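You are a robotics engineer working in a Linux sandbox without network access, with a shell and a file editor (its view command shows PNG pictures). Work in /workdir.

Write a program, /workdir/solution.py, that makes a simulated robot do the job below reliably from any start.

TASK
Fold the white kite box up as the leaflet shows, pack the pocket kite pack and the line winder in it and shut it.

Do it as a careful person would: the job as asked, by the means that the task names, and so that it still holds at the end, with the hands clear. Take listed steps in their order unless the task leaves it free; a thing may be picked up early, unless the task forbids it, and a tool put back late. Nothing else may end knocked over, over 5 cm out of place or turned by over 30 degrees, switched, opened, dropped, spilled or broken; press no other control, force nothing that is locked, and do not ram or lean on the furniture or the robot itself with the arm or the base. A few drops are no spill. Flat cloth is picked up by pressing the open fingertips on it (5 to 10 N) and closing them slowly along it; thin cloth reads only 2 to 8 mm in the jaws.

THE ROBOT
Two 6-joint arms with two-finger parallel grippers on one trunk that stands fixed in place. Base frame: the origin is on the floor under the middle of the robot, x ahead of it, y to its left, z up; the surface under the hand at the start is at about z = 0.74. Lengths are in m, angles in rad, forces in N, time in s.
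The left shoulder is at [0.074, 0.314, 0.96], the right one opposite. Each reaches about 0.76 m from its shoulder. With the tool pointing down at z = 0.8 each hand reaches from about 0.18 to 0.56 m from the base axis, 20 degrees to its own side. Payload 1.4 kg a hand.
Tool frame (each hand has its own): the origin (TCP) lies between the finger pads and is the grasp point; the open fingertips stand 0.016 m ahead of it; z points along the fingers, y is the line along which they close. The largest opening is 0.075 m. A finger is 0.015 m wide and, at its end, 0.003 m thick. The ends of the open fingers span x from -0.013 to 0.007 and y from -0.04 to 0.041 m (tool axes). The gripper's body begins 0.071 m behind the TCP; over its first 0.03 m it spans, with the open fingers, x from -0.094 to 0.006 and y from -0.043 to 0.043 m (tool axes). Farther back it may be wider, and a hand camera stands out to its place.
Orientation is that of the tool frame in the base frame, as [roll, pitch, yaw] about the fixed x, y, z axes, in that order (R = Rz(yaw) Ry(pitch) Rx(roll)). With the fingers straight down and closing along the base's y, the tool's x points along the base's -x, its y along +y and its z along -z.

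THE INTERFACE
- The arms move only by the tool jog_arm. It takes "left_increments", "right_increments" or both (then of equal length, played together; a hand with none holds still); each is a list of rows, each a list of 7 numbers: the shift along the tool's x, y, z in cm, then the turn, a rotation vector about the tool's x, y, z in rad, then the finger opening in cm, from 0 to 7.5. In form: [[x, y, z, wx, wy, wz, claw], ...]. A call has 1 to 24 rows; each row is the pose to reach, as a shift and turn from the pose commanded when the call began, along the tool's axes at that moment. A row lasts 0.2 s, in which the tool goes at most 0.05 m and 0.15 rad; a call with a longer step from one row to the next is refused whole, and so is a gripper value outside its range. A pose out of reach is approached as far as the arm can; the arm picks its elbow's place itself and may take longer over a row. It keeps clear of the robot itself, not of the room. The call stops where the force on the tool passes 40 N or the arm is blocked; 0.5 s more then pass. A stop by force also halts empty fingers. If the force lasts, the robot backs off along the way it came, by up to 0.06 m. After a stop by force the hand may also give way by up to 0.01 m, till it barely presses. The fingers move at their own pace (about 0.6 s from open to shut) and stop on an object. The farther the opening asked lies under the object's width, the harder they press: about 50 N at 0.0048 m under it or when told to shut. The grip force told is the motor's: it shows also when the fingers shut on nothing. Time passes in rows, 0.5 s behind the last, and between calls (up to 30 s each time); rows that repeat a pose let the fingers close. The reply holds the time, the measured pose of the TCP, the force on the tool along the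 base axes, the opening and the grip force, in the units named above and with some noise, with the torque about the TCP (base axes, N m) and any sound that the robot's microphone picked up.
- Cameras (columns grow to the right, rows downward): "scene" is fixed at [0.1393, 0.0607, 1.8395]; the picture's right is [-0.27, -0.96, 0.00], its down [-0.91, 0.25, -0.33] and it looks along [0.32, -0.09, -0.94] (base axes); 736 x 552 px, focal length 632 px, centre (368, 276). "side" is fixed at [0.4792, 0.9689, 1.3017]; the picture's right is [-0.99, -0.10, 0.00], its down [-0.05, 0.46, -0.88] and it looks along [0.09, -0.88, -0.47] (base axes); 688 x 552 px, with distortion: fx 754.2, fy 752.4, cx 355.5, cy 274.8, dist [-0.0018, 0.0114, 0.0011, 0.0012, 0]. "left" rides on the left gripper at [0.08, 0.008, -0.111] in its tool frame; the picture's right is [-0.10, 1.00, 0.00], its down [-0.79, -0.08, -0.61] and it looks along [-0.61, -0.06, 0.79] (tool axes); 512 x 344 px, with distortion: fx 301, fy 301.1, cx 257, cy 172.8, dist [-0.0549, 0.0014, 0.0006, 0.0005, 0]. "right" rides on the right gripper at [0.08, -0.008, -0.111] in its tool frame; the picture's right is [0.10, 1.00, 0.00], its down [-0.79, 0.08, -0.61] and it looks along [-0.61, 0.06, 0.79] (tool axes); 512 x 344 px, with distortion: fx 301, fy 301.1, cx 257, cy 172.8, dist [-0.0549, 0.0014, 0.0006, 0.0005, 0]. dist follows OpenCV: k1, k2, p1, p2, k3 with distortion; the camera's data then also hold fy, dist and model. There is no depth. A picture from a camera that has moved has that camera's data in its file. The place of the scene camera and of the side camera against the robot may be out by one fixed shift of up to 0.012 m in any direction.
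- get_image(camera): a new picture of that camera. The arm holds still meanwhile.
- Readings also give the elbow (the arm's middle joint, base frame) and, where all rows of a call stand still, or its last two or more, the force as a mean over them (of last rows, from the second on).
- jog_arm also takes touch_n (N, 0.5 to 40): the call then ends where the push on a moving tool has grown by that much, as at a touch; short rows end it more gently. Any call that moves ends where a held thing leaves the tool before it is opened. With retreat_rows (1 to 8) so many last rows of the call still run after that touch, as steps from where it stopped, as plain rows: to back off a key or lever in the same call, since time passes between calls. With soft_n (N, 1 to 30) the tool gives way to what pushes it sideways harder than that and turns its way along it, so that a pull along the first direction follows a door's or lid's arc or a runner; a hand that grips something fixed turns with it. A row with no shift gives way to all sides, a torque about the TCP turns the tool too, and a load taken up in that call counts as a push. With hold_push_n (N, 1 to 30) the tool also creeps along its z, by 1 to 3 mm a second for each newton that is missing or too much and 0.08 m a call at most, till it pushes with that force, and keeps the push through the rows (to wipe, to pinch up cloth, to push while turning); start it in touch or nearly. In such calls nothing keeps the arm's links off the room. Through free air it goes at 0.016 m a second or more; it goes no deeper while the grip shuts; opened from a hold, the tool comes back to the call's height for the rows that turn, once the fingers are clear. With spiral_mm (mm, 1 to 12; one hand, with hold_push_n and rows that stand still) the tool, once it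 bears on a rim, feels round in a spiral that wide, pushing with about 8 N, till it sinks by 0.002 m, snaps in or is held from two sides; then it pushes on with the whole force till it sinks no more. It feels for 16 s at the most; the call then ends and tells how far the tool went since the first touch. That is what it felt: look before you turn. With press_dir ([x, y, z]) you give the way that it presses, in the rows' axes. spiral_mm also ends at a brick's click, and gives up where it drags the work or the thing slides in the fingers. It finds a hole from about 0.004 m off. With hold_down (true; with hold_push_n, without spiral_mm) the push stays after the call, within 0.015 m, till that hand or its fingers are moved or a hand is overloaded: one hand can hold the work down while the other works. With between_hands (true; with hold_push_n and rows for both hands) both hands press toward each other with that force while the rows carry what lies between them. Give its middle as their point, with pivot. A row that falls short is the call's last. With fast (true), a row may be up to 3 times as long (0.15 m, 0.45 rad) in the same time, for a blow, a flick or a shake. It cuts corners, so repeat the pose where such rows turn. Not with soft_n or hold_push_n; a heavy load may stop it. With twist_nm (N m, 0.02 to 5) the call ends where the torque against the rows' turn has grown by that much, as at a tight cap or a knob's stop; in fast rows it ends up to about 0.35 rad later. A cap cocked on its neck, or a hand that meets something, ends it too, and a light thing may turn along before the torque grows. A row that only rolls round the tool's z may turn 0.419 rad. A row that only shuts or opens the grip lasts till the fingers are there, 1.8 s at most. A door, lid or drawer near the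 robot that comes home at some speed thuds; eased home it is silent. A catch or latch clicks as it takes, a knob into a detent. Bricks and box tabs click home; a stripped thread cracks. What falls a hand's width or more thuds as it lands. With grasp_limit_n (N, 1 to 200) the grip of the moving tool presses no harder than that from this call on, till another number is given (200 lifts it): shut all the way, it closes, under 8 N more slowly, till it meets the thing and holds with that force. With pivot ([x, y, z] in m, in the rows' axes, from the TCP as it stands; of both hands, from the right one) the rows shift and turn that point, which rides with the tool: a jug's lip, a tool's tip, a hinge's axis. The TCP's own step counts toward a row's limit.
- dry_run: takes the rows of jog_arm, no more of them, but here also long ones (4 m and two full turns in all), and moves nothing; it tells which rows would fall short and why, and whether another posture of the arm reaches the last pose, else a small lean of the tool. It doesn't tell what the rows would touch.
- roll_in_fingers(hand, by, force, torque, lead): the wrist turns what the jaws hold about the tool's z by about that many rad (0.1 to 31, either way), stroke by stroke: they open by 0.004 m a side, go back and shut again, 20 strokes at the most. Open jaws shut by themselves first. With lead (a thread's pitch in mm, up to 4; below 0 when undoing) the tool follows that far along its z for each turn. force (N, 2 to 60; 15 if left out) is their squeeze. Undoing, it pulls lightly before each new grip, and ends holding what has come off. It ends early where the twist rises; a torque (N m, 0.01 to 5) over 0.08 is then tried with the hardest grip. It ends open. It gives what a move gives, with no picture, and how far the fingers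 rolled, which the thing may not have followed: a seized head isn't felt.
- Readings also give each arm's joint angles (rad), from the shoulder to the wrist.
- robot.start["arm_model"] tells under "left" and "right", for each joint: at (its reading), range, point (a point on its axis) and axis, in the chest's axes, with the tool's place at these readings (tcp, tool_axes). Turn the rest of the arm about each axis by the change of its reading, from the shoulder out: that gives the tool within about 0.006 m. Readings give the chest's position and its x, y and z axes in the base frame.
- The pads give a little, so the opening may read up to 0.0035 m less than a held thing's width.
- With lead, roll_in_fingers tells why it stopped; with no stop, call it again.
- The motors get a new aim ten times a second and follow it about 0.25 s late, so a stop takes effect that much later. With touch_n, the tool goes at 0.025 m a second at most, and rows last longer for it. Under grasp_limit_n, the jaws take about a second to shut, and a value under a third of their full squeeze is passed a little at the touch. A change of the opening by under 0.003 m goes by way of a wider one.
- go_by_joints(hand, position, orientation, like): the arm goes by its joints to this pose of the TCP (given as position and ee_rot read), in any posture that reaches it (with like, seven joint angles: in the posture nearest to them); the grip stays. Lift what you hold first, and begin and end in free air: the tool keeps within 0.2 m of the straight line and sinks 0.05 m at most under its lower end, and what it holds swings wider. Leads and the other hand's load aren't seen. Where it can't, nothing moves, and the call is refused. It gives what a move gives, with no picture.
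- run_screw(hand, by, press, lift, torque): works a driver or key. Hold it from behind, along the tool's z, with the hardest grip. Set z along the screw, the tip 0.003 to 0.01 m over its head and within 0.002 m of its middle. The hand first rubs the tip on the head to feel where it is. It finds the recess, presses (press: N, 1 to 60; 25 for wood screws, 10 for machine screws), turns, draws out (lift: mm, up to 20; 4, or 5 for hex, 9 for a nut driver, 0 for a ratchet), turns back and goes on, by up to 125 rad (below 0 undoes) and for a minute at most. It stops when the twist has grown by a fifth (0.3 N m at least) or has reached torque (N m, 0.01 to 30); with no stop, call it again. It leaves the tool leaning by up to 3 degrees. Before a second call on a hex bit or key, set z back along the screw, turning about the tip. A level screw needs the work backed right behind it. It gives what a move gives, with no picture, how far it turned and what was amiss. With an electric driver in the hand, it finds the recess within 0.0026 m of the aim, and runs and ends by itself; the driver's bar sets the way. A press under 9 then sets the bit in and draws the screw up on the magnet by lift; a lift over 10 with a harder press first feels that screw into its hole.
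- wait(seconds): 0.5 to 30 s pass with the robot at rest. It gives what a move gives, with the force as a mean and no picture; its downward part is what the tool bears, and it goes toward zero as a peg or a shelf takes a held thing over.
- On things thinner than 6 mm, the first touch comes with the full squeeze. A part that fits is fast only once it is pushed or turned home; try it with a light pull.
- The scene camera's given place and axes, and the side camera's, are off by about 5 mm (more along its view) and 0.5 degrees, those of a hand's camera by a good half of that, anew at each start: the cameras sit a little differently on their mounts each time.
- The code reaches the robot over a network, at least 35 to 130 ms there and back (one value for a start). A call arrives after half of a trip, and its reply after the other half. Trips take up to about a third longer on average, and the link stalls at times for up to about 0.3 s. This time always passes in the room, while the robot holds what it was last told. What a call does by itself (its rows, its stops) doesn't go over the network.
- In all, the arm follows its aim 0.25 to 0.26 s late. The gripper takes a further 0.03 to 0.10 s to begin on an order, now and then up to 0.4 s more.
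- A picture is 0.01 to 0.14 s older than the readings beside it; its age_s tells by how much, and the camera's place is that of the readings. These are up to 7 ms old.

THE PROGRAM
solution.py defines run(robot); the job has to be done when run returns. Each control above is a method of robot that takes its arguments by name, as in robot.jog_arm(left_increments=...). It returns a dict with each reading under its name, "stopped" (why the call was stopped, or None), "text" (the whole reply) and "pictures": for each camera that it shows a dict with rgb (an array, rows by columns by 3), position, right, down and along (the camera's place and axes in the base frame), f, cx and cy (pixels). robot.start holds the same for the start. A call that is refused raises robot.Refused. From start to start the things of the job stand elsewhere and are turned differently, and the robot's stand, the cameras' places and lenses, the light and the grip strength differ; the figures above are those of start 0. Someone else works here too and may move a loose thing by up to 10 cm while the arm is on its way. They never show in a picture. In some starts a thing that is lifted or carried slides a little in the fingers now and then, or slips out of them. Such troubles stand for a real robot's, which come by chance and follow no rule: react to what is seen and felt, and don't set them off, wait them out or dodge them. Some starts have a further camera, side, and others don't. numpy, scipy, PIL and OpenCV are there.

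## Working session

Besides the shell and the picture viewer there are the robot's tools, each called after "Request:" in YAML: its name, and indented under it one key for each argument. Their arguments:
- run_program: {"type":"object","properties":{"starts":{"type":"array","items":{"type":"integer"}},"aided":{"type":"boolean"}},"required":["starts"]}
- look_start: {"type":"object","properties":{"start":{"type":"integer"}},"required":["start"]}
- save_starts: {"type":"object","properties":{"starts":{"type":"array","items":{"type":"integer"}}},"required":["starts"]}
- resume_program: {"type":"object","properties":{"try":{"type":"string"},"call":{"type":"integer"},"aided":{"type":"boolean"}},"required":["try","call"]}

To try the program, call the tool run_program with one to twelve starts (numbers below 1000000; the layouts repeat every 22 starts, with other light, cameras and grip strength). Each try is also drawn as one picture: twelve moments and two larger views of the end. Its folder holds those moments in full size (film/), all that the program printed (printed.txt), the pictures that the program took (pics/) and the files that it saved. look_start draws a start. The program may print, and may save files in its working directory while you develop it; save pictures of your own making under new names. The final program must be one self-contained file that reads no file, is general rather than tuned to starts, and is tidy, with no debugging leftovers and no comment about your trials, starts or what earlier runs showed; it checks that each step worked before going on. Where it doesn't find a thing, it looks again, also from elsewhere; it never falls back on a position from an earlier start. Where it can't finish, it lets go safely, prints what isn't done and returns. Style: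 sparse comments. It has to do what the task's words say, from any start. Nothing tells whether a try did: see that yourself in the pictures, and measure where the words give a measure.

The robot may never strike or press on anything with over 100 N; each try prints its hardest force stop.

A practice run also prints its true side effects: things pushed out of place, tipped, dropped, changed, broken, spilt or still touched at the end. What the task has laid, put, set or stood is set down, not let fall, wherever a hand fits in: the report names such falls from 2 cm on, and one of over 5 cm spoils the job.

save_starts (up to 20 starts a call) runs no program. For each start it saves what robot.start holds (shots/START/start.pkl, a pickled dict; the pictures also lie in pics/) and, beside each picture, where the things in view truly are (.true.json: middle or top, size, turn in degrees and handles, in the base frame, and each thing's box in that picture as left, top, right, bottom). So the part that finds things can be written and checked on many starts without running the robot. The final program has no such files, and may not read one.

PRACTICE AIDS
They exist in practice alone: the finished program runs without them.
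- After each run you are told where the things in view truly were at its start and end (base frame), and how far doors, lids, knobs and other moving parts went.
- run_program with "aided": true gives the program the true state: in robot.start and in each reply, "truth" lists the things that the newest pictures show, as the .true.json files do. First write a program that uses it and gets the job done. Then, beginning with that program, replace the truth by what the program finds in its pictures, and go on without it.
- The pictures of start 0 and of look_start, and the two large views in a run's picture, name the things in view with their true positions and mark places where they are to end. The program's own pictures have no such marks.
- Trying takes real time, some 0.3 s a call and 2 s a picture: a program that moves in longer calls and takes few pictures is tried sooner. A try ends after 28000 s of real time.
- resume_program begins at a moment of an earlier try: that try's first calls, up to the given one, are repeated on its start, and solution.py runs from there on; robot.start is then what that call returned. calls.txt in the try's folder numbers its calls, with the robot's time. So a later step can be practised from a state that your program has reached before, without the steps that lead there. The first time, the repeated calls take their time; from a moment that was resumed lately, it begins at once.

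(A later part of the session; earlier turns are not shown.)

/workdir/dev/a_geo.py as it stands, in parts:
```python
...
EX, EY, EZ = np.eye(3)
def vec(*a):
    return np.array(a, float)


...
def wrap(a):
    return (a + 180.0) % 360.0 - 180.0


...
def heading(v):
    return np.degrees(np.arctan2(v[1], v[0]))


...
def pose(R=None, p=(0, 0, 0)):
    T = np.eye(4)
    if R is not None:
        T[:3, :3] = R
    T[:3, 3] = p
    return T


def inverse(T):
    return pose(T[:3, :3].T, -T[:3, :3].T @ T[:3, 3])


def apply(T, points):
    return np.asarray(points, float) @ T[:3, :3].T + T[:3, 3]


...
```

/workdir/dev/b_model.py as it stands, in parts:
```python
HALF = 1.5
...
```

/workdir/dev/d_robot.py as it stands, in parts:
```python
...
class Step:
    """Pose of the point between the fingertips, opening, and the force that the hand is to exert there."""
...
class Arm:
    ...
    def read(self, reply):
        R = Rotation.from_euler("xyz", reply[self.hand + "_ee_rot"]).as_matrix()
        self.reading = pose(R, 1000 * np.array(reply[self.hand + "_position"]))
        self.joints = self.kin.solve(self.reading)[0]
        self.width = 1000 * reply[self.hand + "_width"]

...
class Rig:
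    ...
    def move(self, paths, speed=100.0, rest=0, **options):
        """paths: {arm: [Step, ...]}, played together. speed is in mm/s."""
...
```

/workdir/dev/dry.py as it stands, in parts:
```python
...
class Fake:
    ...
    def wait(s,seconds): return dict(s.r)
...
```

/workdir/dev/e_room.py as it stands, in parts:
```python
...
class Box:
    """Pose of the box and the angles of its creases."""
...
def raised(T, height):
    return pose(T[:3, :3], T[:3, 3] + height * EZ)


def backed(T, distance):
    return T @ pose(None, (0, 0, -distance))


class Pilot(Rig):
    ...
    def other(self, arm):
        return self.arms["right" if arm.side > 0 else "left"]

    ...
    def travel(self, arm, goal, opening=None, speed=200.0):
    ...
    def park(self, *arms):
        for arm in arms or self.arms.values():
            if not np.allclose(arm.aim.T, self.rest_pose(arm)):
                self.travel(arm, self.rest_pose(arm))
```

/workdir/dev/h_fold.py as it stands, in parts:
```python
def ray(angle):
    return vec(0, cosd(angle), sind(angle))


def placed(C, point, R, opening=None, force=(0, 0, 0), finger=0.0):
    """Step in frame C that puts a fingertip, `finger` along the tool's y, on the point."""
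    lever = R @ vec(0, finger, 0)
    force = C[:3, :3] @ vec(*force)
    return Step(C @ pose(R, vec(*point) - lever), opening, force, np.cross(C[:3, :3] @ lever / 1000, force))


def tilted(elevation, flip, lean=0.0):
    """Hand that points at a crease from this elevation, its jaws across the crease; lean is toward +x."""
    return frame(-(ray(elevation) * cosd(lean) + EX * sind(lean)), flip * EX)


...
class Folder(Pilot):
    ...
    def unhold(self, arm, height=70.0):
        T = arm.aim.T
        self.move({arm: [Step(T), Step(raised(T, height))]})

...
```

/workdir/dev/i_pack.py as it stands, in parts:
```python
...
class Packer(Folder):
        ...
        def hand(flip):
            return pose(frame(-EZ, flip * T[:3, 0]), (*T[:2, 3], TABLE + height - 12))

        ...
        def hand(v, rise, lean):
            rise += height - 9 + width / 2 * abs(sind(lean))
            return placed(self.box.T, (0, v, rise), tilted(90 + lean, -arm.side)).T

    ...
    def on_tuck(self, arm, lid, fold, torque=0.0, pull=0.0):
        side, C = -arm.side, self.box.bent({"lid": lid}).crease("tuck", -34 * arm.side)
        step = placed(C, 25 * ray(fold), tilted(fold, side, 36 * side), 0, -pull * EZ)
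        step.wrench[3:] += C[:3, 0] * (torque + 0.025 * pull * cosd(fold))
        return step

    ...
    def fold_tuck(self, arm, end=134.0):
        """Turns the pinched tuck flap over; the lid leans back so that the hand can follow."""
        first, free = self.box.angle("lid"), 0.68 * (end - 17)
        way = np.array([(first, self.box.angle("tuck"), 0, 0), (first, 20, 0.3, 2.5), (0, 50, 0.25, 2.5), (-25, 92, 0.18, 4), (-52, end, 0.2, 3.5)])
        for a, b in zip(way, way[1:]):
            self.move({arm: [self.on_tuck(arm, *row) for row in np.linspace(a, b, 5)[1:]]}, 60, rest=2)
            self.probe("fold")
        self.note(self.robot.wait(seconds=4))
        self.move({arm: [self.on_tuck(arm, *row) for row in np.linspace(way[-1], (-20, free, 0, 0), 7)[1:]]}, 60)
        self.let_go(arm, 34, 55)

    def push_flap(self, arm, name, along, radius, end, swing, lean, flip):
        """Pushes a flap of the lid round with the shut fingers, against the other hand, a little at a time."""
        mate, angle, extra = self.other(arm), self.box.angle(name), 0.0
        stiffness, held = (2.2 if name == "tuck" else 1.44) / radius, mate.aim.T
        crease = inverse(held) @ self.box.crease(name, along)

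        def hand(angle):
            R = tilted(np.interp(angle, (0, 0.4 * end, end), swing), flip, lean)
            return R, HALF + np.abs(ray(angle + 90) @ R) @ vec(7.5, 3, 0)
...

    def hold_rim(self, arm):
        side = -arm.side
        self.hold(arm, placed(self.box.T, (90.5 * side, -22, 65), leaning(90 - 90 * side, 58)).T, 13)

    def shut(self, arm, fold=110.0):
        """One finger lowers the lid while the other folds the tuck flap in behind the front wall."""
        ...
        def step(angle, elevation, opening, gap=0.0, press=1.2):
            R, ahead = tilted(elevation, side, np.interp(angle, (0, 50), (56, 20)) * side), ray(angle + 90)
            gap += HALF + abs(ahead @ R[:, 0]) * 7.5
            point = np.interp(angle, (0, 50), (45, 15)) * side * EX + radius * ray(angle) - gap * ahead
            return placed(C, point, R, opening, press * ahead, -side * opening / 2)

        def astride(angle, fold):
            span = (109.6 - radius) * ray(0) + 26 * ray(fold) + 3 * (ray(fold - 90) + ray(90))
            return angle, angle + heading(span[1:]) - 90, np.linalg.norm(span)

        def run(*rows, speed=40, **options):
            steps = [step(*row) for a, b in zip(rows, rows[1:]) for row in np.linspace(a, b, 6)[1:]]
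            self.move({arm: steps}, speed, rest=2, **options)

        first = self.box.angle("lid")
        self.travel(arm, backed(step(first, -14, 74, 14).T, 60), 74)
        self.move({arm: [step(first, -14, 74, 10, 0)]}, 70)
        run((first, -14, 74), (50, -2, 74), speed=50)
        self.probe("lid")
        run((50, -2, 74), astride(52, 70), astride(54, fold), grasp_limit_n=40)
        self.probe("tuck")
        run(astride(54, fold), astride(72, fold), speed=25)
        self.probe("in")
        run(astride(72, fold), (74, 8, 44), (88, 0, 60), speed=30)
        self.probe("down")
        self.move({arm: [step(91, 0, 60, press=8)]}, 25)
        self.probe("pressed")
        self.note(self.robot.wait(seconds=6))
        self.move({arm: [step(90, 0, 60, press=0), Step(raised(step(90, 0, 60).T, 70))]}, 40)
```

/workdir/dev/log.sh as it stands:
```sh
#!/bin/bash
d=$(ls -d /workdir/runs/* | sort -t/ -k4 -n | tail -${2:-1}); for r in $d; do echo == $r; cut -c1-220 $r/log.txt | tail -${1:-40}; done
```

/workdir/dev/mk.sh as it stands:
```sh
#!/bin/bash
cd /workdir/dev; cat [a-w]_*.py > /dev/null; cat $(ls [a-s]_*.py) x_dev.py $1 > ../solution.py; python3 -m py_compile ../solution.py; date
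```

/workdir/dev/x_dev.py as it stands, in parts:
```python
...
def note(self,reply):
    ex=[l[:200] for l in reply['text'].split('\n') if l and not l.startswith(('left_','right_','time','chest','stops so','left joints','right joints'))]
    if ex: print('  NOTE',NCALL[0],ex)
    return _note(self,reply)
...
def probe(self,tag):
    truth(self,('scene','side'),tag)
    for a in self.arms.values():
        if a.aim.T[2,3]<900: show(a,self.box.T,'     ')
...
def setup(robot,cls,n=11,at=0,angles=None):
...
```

```bash
cd /workdir && dev/log.sh 90
```

```text
== /workdir/runs/055_start11
421  [403, 11] -89 front=86 back=87 fe+=90 be+=90 o+=90 t+=82 i+=97 fe-=89 be-=90 o-=90 t-=83 i-=96
429 goal 22 got 28 r 37 extra -0.6 [397, 11] -91 front=84 lid=-3 tuck=2 w+=25
431 goal 50 got 42 r 35 extra 0.2 [393, 12] -91 w+=42
433 goal 64 got 58 r 33 extra 0.8 [392, 13] -91 w+=62
435 goal 80 got 80 r 32 extra 0.8 [389, 13] -91 lid=-4 w+=88
437 goal 102 got 105 r 29 extra 0.5 [387, 13] -91 w+=115
439 goal 127 got 132 r 31 extra -0.0 [388, 12] -91 w+=140
441 goal 154 got 158 r 29 extra -0.4 [390, 11] -90 lid=-1 tuck=-1 w+=163
449 wing [391, 10] -90 front=86 tuck=1 w+=94
457 goal 22 got 28 r 39 extra -0.6 [387, 10] -89 front=84 tuck=3 w-=21
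459 goal 50 got 52 r 35 extra -0.8 [387, 10] -89 lid=-3 w-=49
461 goal 74 got 66 r 36 extra -0.0 [387, 10] -89 w-=63
463 goal 88 got 86 r 35 extra 0.2 [386, 10] -89 w-=87
465 goal 108 got 109 r 34 extra 0.1 [386, 11] -89 w-=113
467 goal 131 got 131 r 32 extra 0.1 [386, 11] -89 w-=139
469 goal 153 got 162 r 29 extra -0.8 [386, 11] -90 lid=-0 tuck=-0 w-=166
473  [386, 12] -89 front=86 w-=96
480 fold [388, 12] -88 front=84 tuck=21
      l tip [-90.1 -23.7  62.4] aim [-90.5 -22.   65. ] F [ -0.1   0.2 -11.8] w 0.0
483 fold [388, 12] -88 lid=1 tuck=49
      l tip [-90.1 -23.7  62.4] aim [-90.5 -22.   65. ] F [ -0.1   0.2 -11.8] w 0.0
486 fold [388, 12] -88 back=84 lid=-17 tuck=89
      l tip [-90.1 -23.7  62.4] aim [-90.5 -22.   65. ] F [ -0.1   0.2 -11.8] w 0.0
489 fold [388, 12] -88 lid=-41 tuck=128
      l tip [-90.1 -23.7  62.4] aim [-90.5 -22.   65. ] F [ -0.1   0.2 -11.8] w 0.0
      r tip [ 32.1 126.8 138.1] aim [ 34.  125.3 127.7] F [-0.9  4.2 -3.3] w 2.2
497 flaps [388, 12] -88 lid=-17 tuck=75
      l tip [-90.8 -24.5  62.2] aim [-90.9 -22.4  65. ] F [  0.3   0.6 -12.1] w 0.0
502 lid [384, 10] -91 lid=28
      l tip [-91.1 -25.7  62. ] aim [-91.7 -23.2  65. ] F [  0.1   0.6 -11.9] w 0.0
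      r tip [ 23.8 -15.1 131.9] aim [ 14.5 -26.2 130.9] F [-2.5 -1.6 -2.2] w 74.2
505 tuck [377, 9] -93 back=91 lid=18 tuck=126
      l tip [-92.  -24.3  61.8] aim [-92.2 -19.4  65. ] F [  0.6   1.  -12.4] w 0.0
      r tip [ 20.   14.2 127. ] aim [ 12.7  -2.8 115.8] F [-0.2 -4.   0.2] w 45.2
  NOTE 506 ['stopped in row 8 (right hand): the held thing left the tool; the commanded pose is now the measured one']
509 in [374, 11] -91 lid=34 tuck=125
      l tip [-88.  -16.6  66.3] aim [-90.9 -13.2  65. ] F [  0.9   1.  -13.1] w 0.0
      r tip [ 18.2   3.4 106.5] aim [ 15.2 -13.6  89. ] F [-1.7 -3.  -4.6] w 44.8
512 down [369, 12] -92 lid=14 tuck=109
      l tip [-87.5 -15.9  66. ] aim [-89.8  -9.7  65. ] F [  1.5   1.4 -13.6] w 0.0
      r tip [ 15.1  17.2 107. ] aim [ 17.9 -32.1  80.1] F [-1.2 -4.3 -6.7] w 60.2
515 pressed [369, 12] -92 lid=18 tuck=116
      l tip [-87.6 -15.8  66. ] aim [-89.8  -9.7  65. ] F [  1.4   1.3 -13.6] w 0.0
      r tip [11.4 20.1 99.1] aim [ 18.  -32.8  75.6] F [ -0.6  -6.  -12.1] w 60.4
  NOTE 517 ['stopped in row 7 (right hand): the held thing left the tool; the commanded pose is now the measured one']
523 end [316, 1] -86 lid=6 tuck=69
526 end [316, 1] -86 
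```

```bash
cd /workdir && python3 - <<'EOF'
p='dev/i_pack.py'; s=open(p).read()
a=s.index('    def push_flap'); b=s.index('    def hold_rim')
s=s[:a]+'''    def push_round(self, arm, name, along, radius, end, hand, need, held=None):
        """Pushes a panel round its crease with the shut fingers, a little at a time, as hard as it takes.
        hand and need give the hand's turn and the force at an angle; the other hand may have pinched the lid at held."""
        mate, angle, extra, C = self.other(arm), self.box.angle(name), 0.0, self.box.crease(name, along)

        def crease():
            return C if held is None else mate.pose @ inverse(held) @ C

        def thickness(angle):
            return HALF + np.abs(ray(angle + 90) @ hand(angle)) @ vec(7.5, 3, 0)

        def step(angle, gap=0.0, push=0.0):
            point = radius * ray(angle) - (gap + thickness(angle)) * ray(angle + 90)
            return placed(crease(), point, hand(angle), 0, push * ray(angle + 86))

        def play(steps, speed):
            paths = {arm: steps}
            if held is not None:
                back = [-0.9 * s.wrench[:3] for s in steps]
                paths[mate] = [Step(held, 0, f, np.cross(s.T[:3, 3] - held[:3, 3], f) / 1300) for s, f in zip(steps, back)]
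            self.move(paths, speed, rest=1)

        self.travel(arm, raised(step(angle, 16).T, 30), 0)
        play([step(angle, 10)], 70)
        for _ in range(12):
            goal = min(angle + min(22, 1400 / radius), end)
            play([step(a, 0, need(a) + extra) for a in ((angle + goal) / 2, goal)], 50)
            tip = apply(inverse(crease()), arm.pose[:3, 3])[1:]
            angle = goal + wrap(heading(tip) - goal) + np.degrees(thickness(goal) / np.linalg.norm(tip))
            extra = np.clip(extra + np.clip(0.003 * radius * (goal - angle), -2, 1.0), -1, 3)
            truth(self, tag=f"goal {goal:.0f} got {angle:.0f} r {np.linalg.norm(tip):.0f} extra {extra:.1f}")
            if angle > end - 3:
                break
        self.note(self.robot.wait(seconds=3))
        free = 0.68 * (angle - 17) - min(14, 500 / radius)
        play([step(a) for a in np.linspace(angle, free, 6)] + [Step(backed(step(free, 4).T, 55))], 80)

    def fold_wing(self, arm, end=151.0):
        side = -arm.side
        self.push_round(arm, ("wing", side), 166, 35, end, lambda a: tilted(np.interp(a, (0, 60, 150), (-7, 15, 50)), side, -30 * side),
                        lambda a: np.interp(a, (0, 35, 70, 150), (2, 4.5, 3, 3.8)), self.other(arm).aim.T)

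    def lower_lid(self, arm, end=68.0):
        side = -arm.side
        self.push_round(arm, "lid", 20 * side, 94, end,
                        lambda a: tilted(np.interp(a, (-20, 0, 68), (-22, -14, 8)), side, np.interp(a, (0, 50), (56, 25)) * side),
                        lambda a: np.interp(a, (-20, 15, 70), (1.5, 3, 2)))

'''+s[b:]
s=s.replace('''np.interp(angle, (0, 50), (56, 20)) * side), ray(angle + 90)''','''18 * side), ray(angle + 90)''')
s=s.replace('''np.interp(angle, (0, 50), (45, 15)) * side * EX + ''','')
s=s.replace('''        self.travel(arm, backed(step(first, -14, 74, 14).T, 60), 74)
        self.move({arm: [step(first, -14, 74, 10, 0)]}, 70)
        run((first, -14, 74), (50, -2, 74), speed=50)
        self.probe("lid")
        run((50, -2, 74), astride(52, 70), astride(54, fold), grasp_limit_n=40)''','''        self.travel(arm, backed(step(first, 2, 74, 14).T, 40), 74)
        self.move({arm: [step(first, 2, 74, 8, 0)]}, 70)
        run((first, 2, 74), (46, 6, 66), speed=40)
        self.probe("lid")
        run((46, 6, 66), astride(48, 70), astride(50, fold), grasp_limit_n=40)''').replace("run(astride(54, fold), astride(72","run(astride(50, fold), astride(72")
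open(p,'w').write(s)
EOF
grep -n "" runs/055_start11/calls.txt | sed -n '490,500p'
cat > dev/e1.py <<'EOF'
ERECT={'front':86,'back':88,('wing',1):94,('wing',-1):96,**{(k,s):90 for k in ('front ear','back ear','outer','top','inner') for s in (1,-1)}}
_truth=truth
def truth(job,cams=('scene',),tag=''):
    b=job.box
    if tag.startswith(('goal','fold')): job.box=Box(b.T,b.angles); _truth(job,cams,tag); job.box=b
    else: _truth(job,cams,tag)
def run(robot):
    job,L,R=setup(robot,Packer,at=495,angles=ERECT)
    job.things={}; job.unhold(L); truth(job,('scene','side')); job.hold_rim(L)
    job.lower_lid(R); job.unhold(L); job.probe('lowered'); job.hold_rim(L); job.probe('held')
    job.shut(R); job.unhold(L); job.park(); job.probe('end'); job.robot.wait(seconds=20); job.probe('end')
EOF
dev/mk.sh e1.py; python3 dev/dry.py 388 11 -89 | grep -v goal | tail -30
```

```text
490:490 798.1 s wait
491:491 800.6 s jog_arm
492:492 802.3 s jog_arm
493:493 803.6 s jog_arm
494:494 809.1 s jog_arm
495:495 811.0 s jog_arm
496:496 811.1 s get_image
497:497 811.3 s get_image
498:498 816.5 s jog_arm
499:499 818.3 s jog_arm
500:500 822.6 s jog_arm
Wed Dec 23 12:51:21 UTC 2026
499  [388, 11] -89 front=86 back=88 fe+=90 be+=90 w+=94 o+=90 t+=90 i+=90 fe-=90 be-=90 w-=96 o-=90 t-=90 i-=90
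out of reach left -0.05
502  [388, 11] -89 
out of reach left -0.0
520 lowered [388, 11] -89 
525 held [388, 11] -89 
530 lid [388, 11] -89 
533 tuck [388, 11] -89 
536 in [388, 11] -89 
539 down [388, 11] -89 
542 pressed [388, 11] -89 
550 end [388, 11] -89 
553 end [388, 11] -89 
 cpu 1.5
```

Request:
resume_program:
  try: "055_start11"
  call: 495
  aided: true

```text
start 11: the program crashed; ended at 819 s after 10 calls; force stops 0; side effects: none; picture: runs/056_start11/film.png
truly, at the start (base frame, m): white kite box middle [0.427, 0.127, 0.741], turned -88.0 degrees; pocket kite pack middle [0.482, 0.465, 0.749], turned -140.0 degrees; white kite box inside top [0.431, 0.127, 0.743], turned -88.0 degrees; line winder middle [0.51, -0.203, 0.748], turned 90.0 degrees; white kite box left inner wall middle [0.419, 0.315, 0.741], turned to 0.0 degrees (shut 90.0, open 0.0); white kite box left wall top middle [0.421, 0.282, 0.741], turned to 0.0 degrees (shut 90.0, open 0.0); white kite box left front ear middle [0.338, 0.238, 0.741], turned to -0.0 degrees (shut 90.0, open 0.0); white kite box left outer wall middle [0.422, 0.25, 0.741], turned to -0.0 degrees (shut 90.0, open 0.0); white kite box right inner wall middle [0.435, -0.061, 0.741], turned to 0.0 degrees (shut 90.0, open 0.0)
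truly, at the end (base frame, m): white kite box middle [0.387, 0.014, 0.741], turned -87.0 degrees; pocket kite pack middle [0.419, 0.018, 0.752], turned 93.0 degrees; white kite box inside top [0.391, 0.014, 0.743], turned -87.0 degrees; line winder middle [0.362, 0.023, 0.751], turned -87.0 degrees; white kite box left front ear middle [0.348, 0.102, 0.772], turned to 89.4 degrees (shut 90.0, open 0.0); white kite box left outer wall middle [0.382, 0.107, 0.771], turned to 89.5 degrees (shut 90.0, open 0.0); white kite box left inner wall middle [0.382, 0.1, 0.772], turned to 95.8 degrees (shut 90.0, open 0.0); white kite box left wall top middle [0.382, 0.104, 0.801], turned to 83.5 degrees (shut 90.0, open 0.0); white kite box front wall middle [0.328, 0.011, 0.771], turned to 84.5 degrees (shut 90.0, open 0.0); white kite box left lid wing middle [0.448, 0.097, 0.86], turned to 96.2 degrees (shut 90.0, open 0.0); white kite box back wall middle [0.447, 0.017, 0.771], turned to 83.6 degrees (shut 90.0, open 0.0); white kite box lid middle [0.472, 0.018, 0.851], turned to -17.0 degrees (shut 90.0, open 0.0); white kite box right front ear middle [0.357, -0.078, 0.772], turned to 89.4 degrees (shut 90.0, open 0.0); white kite box right inner wall middle [0.392, -0.073, 0.772], turned to 96.6 degrees (shut 90.0, open 0.0); white kite box right outer wall middle [0.392, -0.08, 0.771], turned to 89.5 degrees (shut 90.0, open 0.0); white kite box right wall top middle [0.392, -0.076, 0.801], turned to 82.6 degrees (shut 90.0, open 0.0)
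truly, parts that move: white kite box left inner wall turns from 90 (shut) to 0 (open) degrees: 0 at the start, 0 to 95.8 on the way, 95.8 at the end; white kite box left wall top turns from 90 (shut) to 0 (open) degrees: 0 at the start, 0 to 83.5 on the way, 83.5 at the end; white kite box left front ear turns from 90 (shut) to 0 (open) degrees: -0 at the start, -0 to 90 on the way, 89.4 at the end; white kite box left outer wall turns from 90 (shut) to 0 (open) degrees: -0 at the start, -0 to 90.4 on the way, 89.5 at the end; white kite box right inner wall turns from 90 (shut) to 0 (open) degrees: 0 at the start, 0 to 96.8 on the way, 96.6 at the end; white kite box left lid wing turns from 90 (shut) to 0 (open) degrees: 0 at the start, 0 to 167.1 on the way, 96.2 at the end; white kite box right lid wing turns from 90 (shut) to 0 (open) degrees: -0.2 at the start, -0.2 to 163.4 on the way, 94.1 at the end; white kite box right wall top turns from 90 (shut) to 0 (open) degrees: 82.5 at the start, 82.5 to 82.6 on the way, 82.6 at the end
Traceback (most recent call last):
  File "solution.py", line 1135, in run
    job.lower_lid(R); job.unhold(L); job.probe('lowered'); job.hold_rim(L); job.probe('held')
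    ~~~~~~~~~~~~~^^^
  File "solution.py", line 1009, in lower_lid
    self.push_round(arm, "lid", 20 * side, 94, end,
    ~~~~~~~~~~~~~~~^^^^^^^^^^^^^^^^^^^^^^^^^^^^^^^^
  File "solution.py", line 987, in push_round
    self.travel(arm, raised(step(angle, 16).T, 30), 0)
    ~~~~~~~~~~~^^^^^^^^^^^^^^^^^^^^^^^^^^^^^^^^^^^^^^^
  File "solution.py", line 599, in travel
    raise Trouble(f"a pose is out of the {arm.hand} hand's reach")
<run_path>.Trouble: a pose is out of the right hand's reach
```

```bash
cd /workdir && dev/log.sh 90
```

```text
== /workdir/runs/056_start11
499  [388, 12] -88 front=84 back=84 lid=-17 tuck=75 fe+=89 be+=90 w+=94 o+=90 t+=83 i+=97 fe-=90 be-=90 w-=96 o-=90 t-=84 i-=96
502  [387, 14] -87 
```

```bash
cd /workdir && python3 - <<'EOF'
p='dev/i_pack.py'; s=open(p).read()
s=s.replace('''        self.travel(arm, raised(step(angle, 16).T, 30), 0)
''','''        near = step(angle, 15).T
        self.travel(arm, max(raised(near, 30), backed(near, 40), key=arm.margin), 0)
''')
s=s.replace('"lid", 20 * side, 94','"lid", 36 * side, 92').replace("np.interp(a, (-20, 0, 68), (-22, -14, 8))","np.interp(a, (0, 68), (-13, 8))")
s=s.replace("(-20, free, 0, 0), 7)[1:]]}, 60)","(-35, free, 0, 0), 4)[1:]]}, 60)\n        self.move({arm: [self.on_tuck(arm, *row) for row in np.linspace((-35, free, 0, 0), (12, free - 10, 0, -2.5), 7)[1:]]}, 60, rest=3)\n        self.move({arm: [self.on_tuck(arm, -2, free - 5)]}, 60)")
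open(p,'w').write(s)
EOF
dev/mk.sh e1.py; python3 dev/dry.py 388 11 -89 | grep -v goal | tail -3
```

```text
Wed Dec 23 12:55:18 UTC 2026
550 end [388, 11] -89 
553 end [388, 11] -89 
 cpu 1.1
```

Request:
resume_program:
  try: "055_start11"
  call: 495
  aided: true

```text
start 11: the program crashed; ended at 820 s after 10 calls; force stops 0; side effects: none; picture: runs/057_start11/film.png
truly, at the start (base frame, m): white kite box middle [0.427, 0.127, 0.741], turned -88.0 degrees; pocket kite pack middle [0.482, 0.465, 0.749], turned -140.0 degrees; white kite box inside top [0.431, 0.127, 0.743], turned -88.0 degrees; line winder middle [0.51, -0.203, 0.748], turned 90.0 degrees; white kite box left inner wall middle [0.419, 0.315, 0.741], turned to 0.0 degrees (shut 90.0, open 0.0); white kite box left wall top middle [0.421, 0.282, 0.741], turned to 0.0 degrees (shut 90.0, open 0.0); white kite box left front ear middle [0.338, 0.238, 0.741], turned to -0.0 degrees (shut 90.0, open 0.0); white kite box left outer wall middle [0.422, 0.25, 0.741], turned to -0.0 degrees (shut 90.0, open 0.0); white kite box right inner wall middle [0.435, -0.061, 0.741], turned to 0.0 degrees (shut 90.0, open 0.0)
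truly, at the end (base frame, m): white kite box middle [0.387, 0.014, 0.741], turned -87.0 degrees; pocket kite pack middle [0.419, 0.017, 0.752], turned 93.0 degrees; white kite box inside top [0.391, 0.014, 0.743], turned -87.0 degrees; line winder middle [0.362, 0.023, 0.751], turned -87.0 degrees; white kite box left front ear middle [0.348, 0.102, 0.772], turned to 89.4 degrees (shut 90.0, open 0.0); white kite box left outer wall middle [0.382, 0.107, 0.771], turned to 89.5 degrees (shut 90.0, open 0.0); white kite box left inner wall middle [0.383, 0.1, 0.772], turned to 95.8 degrees (shut 90.0, open 0.0); white kite box left wall top middle [0.383, 0.104, 0.801], turned to 83.5 degrees (shut 90.0, open 0.0); white kite box left back ear middle [0.417, 0.105, 0.772], turned to 89.4 degrees (shut 90.0, open 0.0); white kite box front wall middle [0.328, 0.011, 0.771], turned to 84.5 degrees (shut 90.0, open 0.0); white kite box left lid wing middle [0.449, 0.096, 0.86], turned to 96.1 degrees (shut 90.0, open 0.0); white kite box back wall middle [0.447, 0.017, 0.771], turned to 83.6 degrees (shut 90.0, open 0.0); white kite box lid middle [0.472, 0.018, 0.85], turned to -17.4 degrees (shut 90.0, open 0.0); white kite box right front ear middle [0.357, -0.078, 0.772], turned to 89.4 degrees (shut 90.0, open 0.0); white kite box right inner wall middle [0.391, -0.073, 0.772], turned to 96.6 degrees (shut 90.0, open 0.0); white kite box right outer wall middle [0.392, -0.08, 0.771], turned to 89.5 degrees (shut 90.0, open 0.0)
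truly, parts that move: white kite box left inner wall turns from 90 (shut) to 0 (open) degrees: 0 at the start, 0 to 95.8 on the way, 95.8 at the end; white kite box left wall top turns from 90 (shut) to 0 (open) degrees: 0 at the start, 0 to 83.5 on the way, 83.5 at the end; white kite box left front ear turns from 90 (shut) to 0 (open) degrees: -0 at the start, -0 to 89.5 on the way, 89.4 at the end; white kite box left outer wall turns from 90 (shut) to 0 (open) degrees: -0 at the start, -0 to 89.7 on the way, 89.5 at the end; white kite box right inner wall turns from 90 (shut) to 0 (open) degrees: 0 at the start, 0 to 96.6 on the way, 96.6 at the end; white kite box left back ear turns from 90 (shut) to 0 (open) degrees: 89.8 at the start, 89.4 to 89.8 on the way, 89.4 at the end; white kite box left lid wing turns from 90 (shut) to 0 (open) degrees: 96.2 at the start, 96.1 to 96.2 on the way, 96.1 at the end; white kite box front wall turns from 90 (shut) to 0 (open) degrees: 84.5 at the start, 84.5 to 84.5 on the way, 84.5 at the end
Traceback (most recent call last):
  File "solution.py", line 1138, in run
    job.lower_lid(R); job.unhold(L); job.probe('lowered'); job.hold_rim(L); job.probe('held')
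    ~~~~~~~~~~~~~^^^
  File "solution.py", line 1012, in lower_lid
    self.push_round(arm, "lid", 36 * side, 92, end,
    ~~~~~~~~~~~~~~~^^^^^^^^^^^^^^^^^^^^^^^^^^^^^^^^
  File "solution.py", line 990, in push_round
    self.travel(arm, max(raised(near, 30), backed(near, 40), key=arm.margin), 0)
    ~~~~~~~~~~~^^^^^^^^^^^^^^^^^^^^^^^^^^^^^^^^^^^^^^^^^^^^^^^^^^^^^^^^^^^^^^^^^
  File "solution.py", line 599, in travel
    raise Trouble(f"a pose is out of the {arm.hand} hand's reach")
<run_path>.Trouble: a pose is out of the right hand's reach
```

```bash
cd /workdir && dev/log.sh 90
```

```text
== /workdir/runs/057_start11
499  [388, 12] -88 front=84 back=84 lid=-17 tuck=75 fe+=90 be+=90 w+=94 o+=90 t+=83 i+=97 fe-=90 be-=90 w-=96 o-=90 t-=84 i-=96
502  [387, 14] -87 
```

```bash
cd /workdir; ls; ls dev; wc -l dev/*.py
```

```text
__pycache__
dev
pics
runs
shots
solution.py
start0
v
a_geo.py
b_model.py
c_fit.py
d_robot.py
dry.py
e1.py
e_room.py
h_fold.py
i_pack.py
lib0.py
log.sh
mk.sh
mosaic.py
sheet.py
t_cal.py
t_cal2.py
t_cal3.py
t_lib.py
t_scan.py
t_stiff.py
x_dev.py
  170 dev/a_geo.py
  109 dev/b_model.py
   25 dev/c_fit.py
  167 dev/d_robot.py
   26 dev/dry.py
   11 dev/e1.py
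  142 dev/e_room.py
  287 dev/h_fold.py
  152 dev/i_pack.py
   61 dev/lib0.py
   40 dev/mosaic.py
   22 dev/sheet.py
   48 dev/t_cal.py
   41 dev/t_cal2.py
   18 dev/t_cal3.py
   25 dev/t_lib.py
   27 dev/t_scan.py
   28 dev/t_stiff.py
   76 dev/x_dev.py
 1475 total
```

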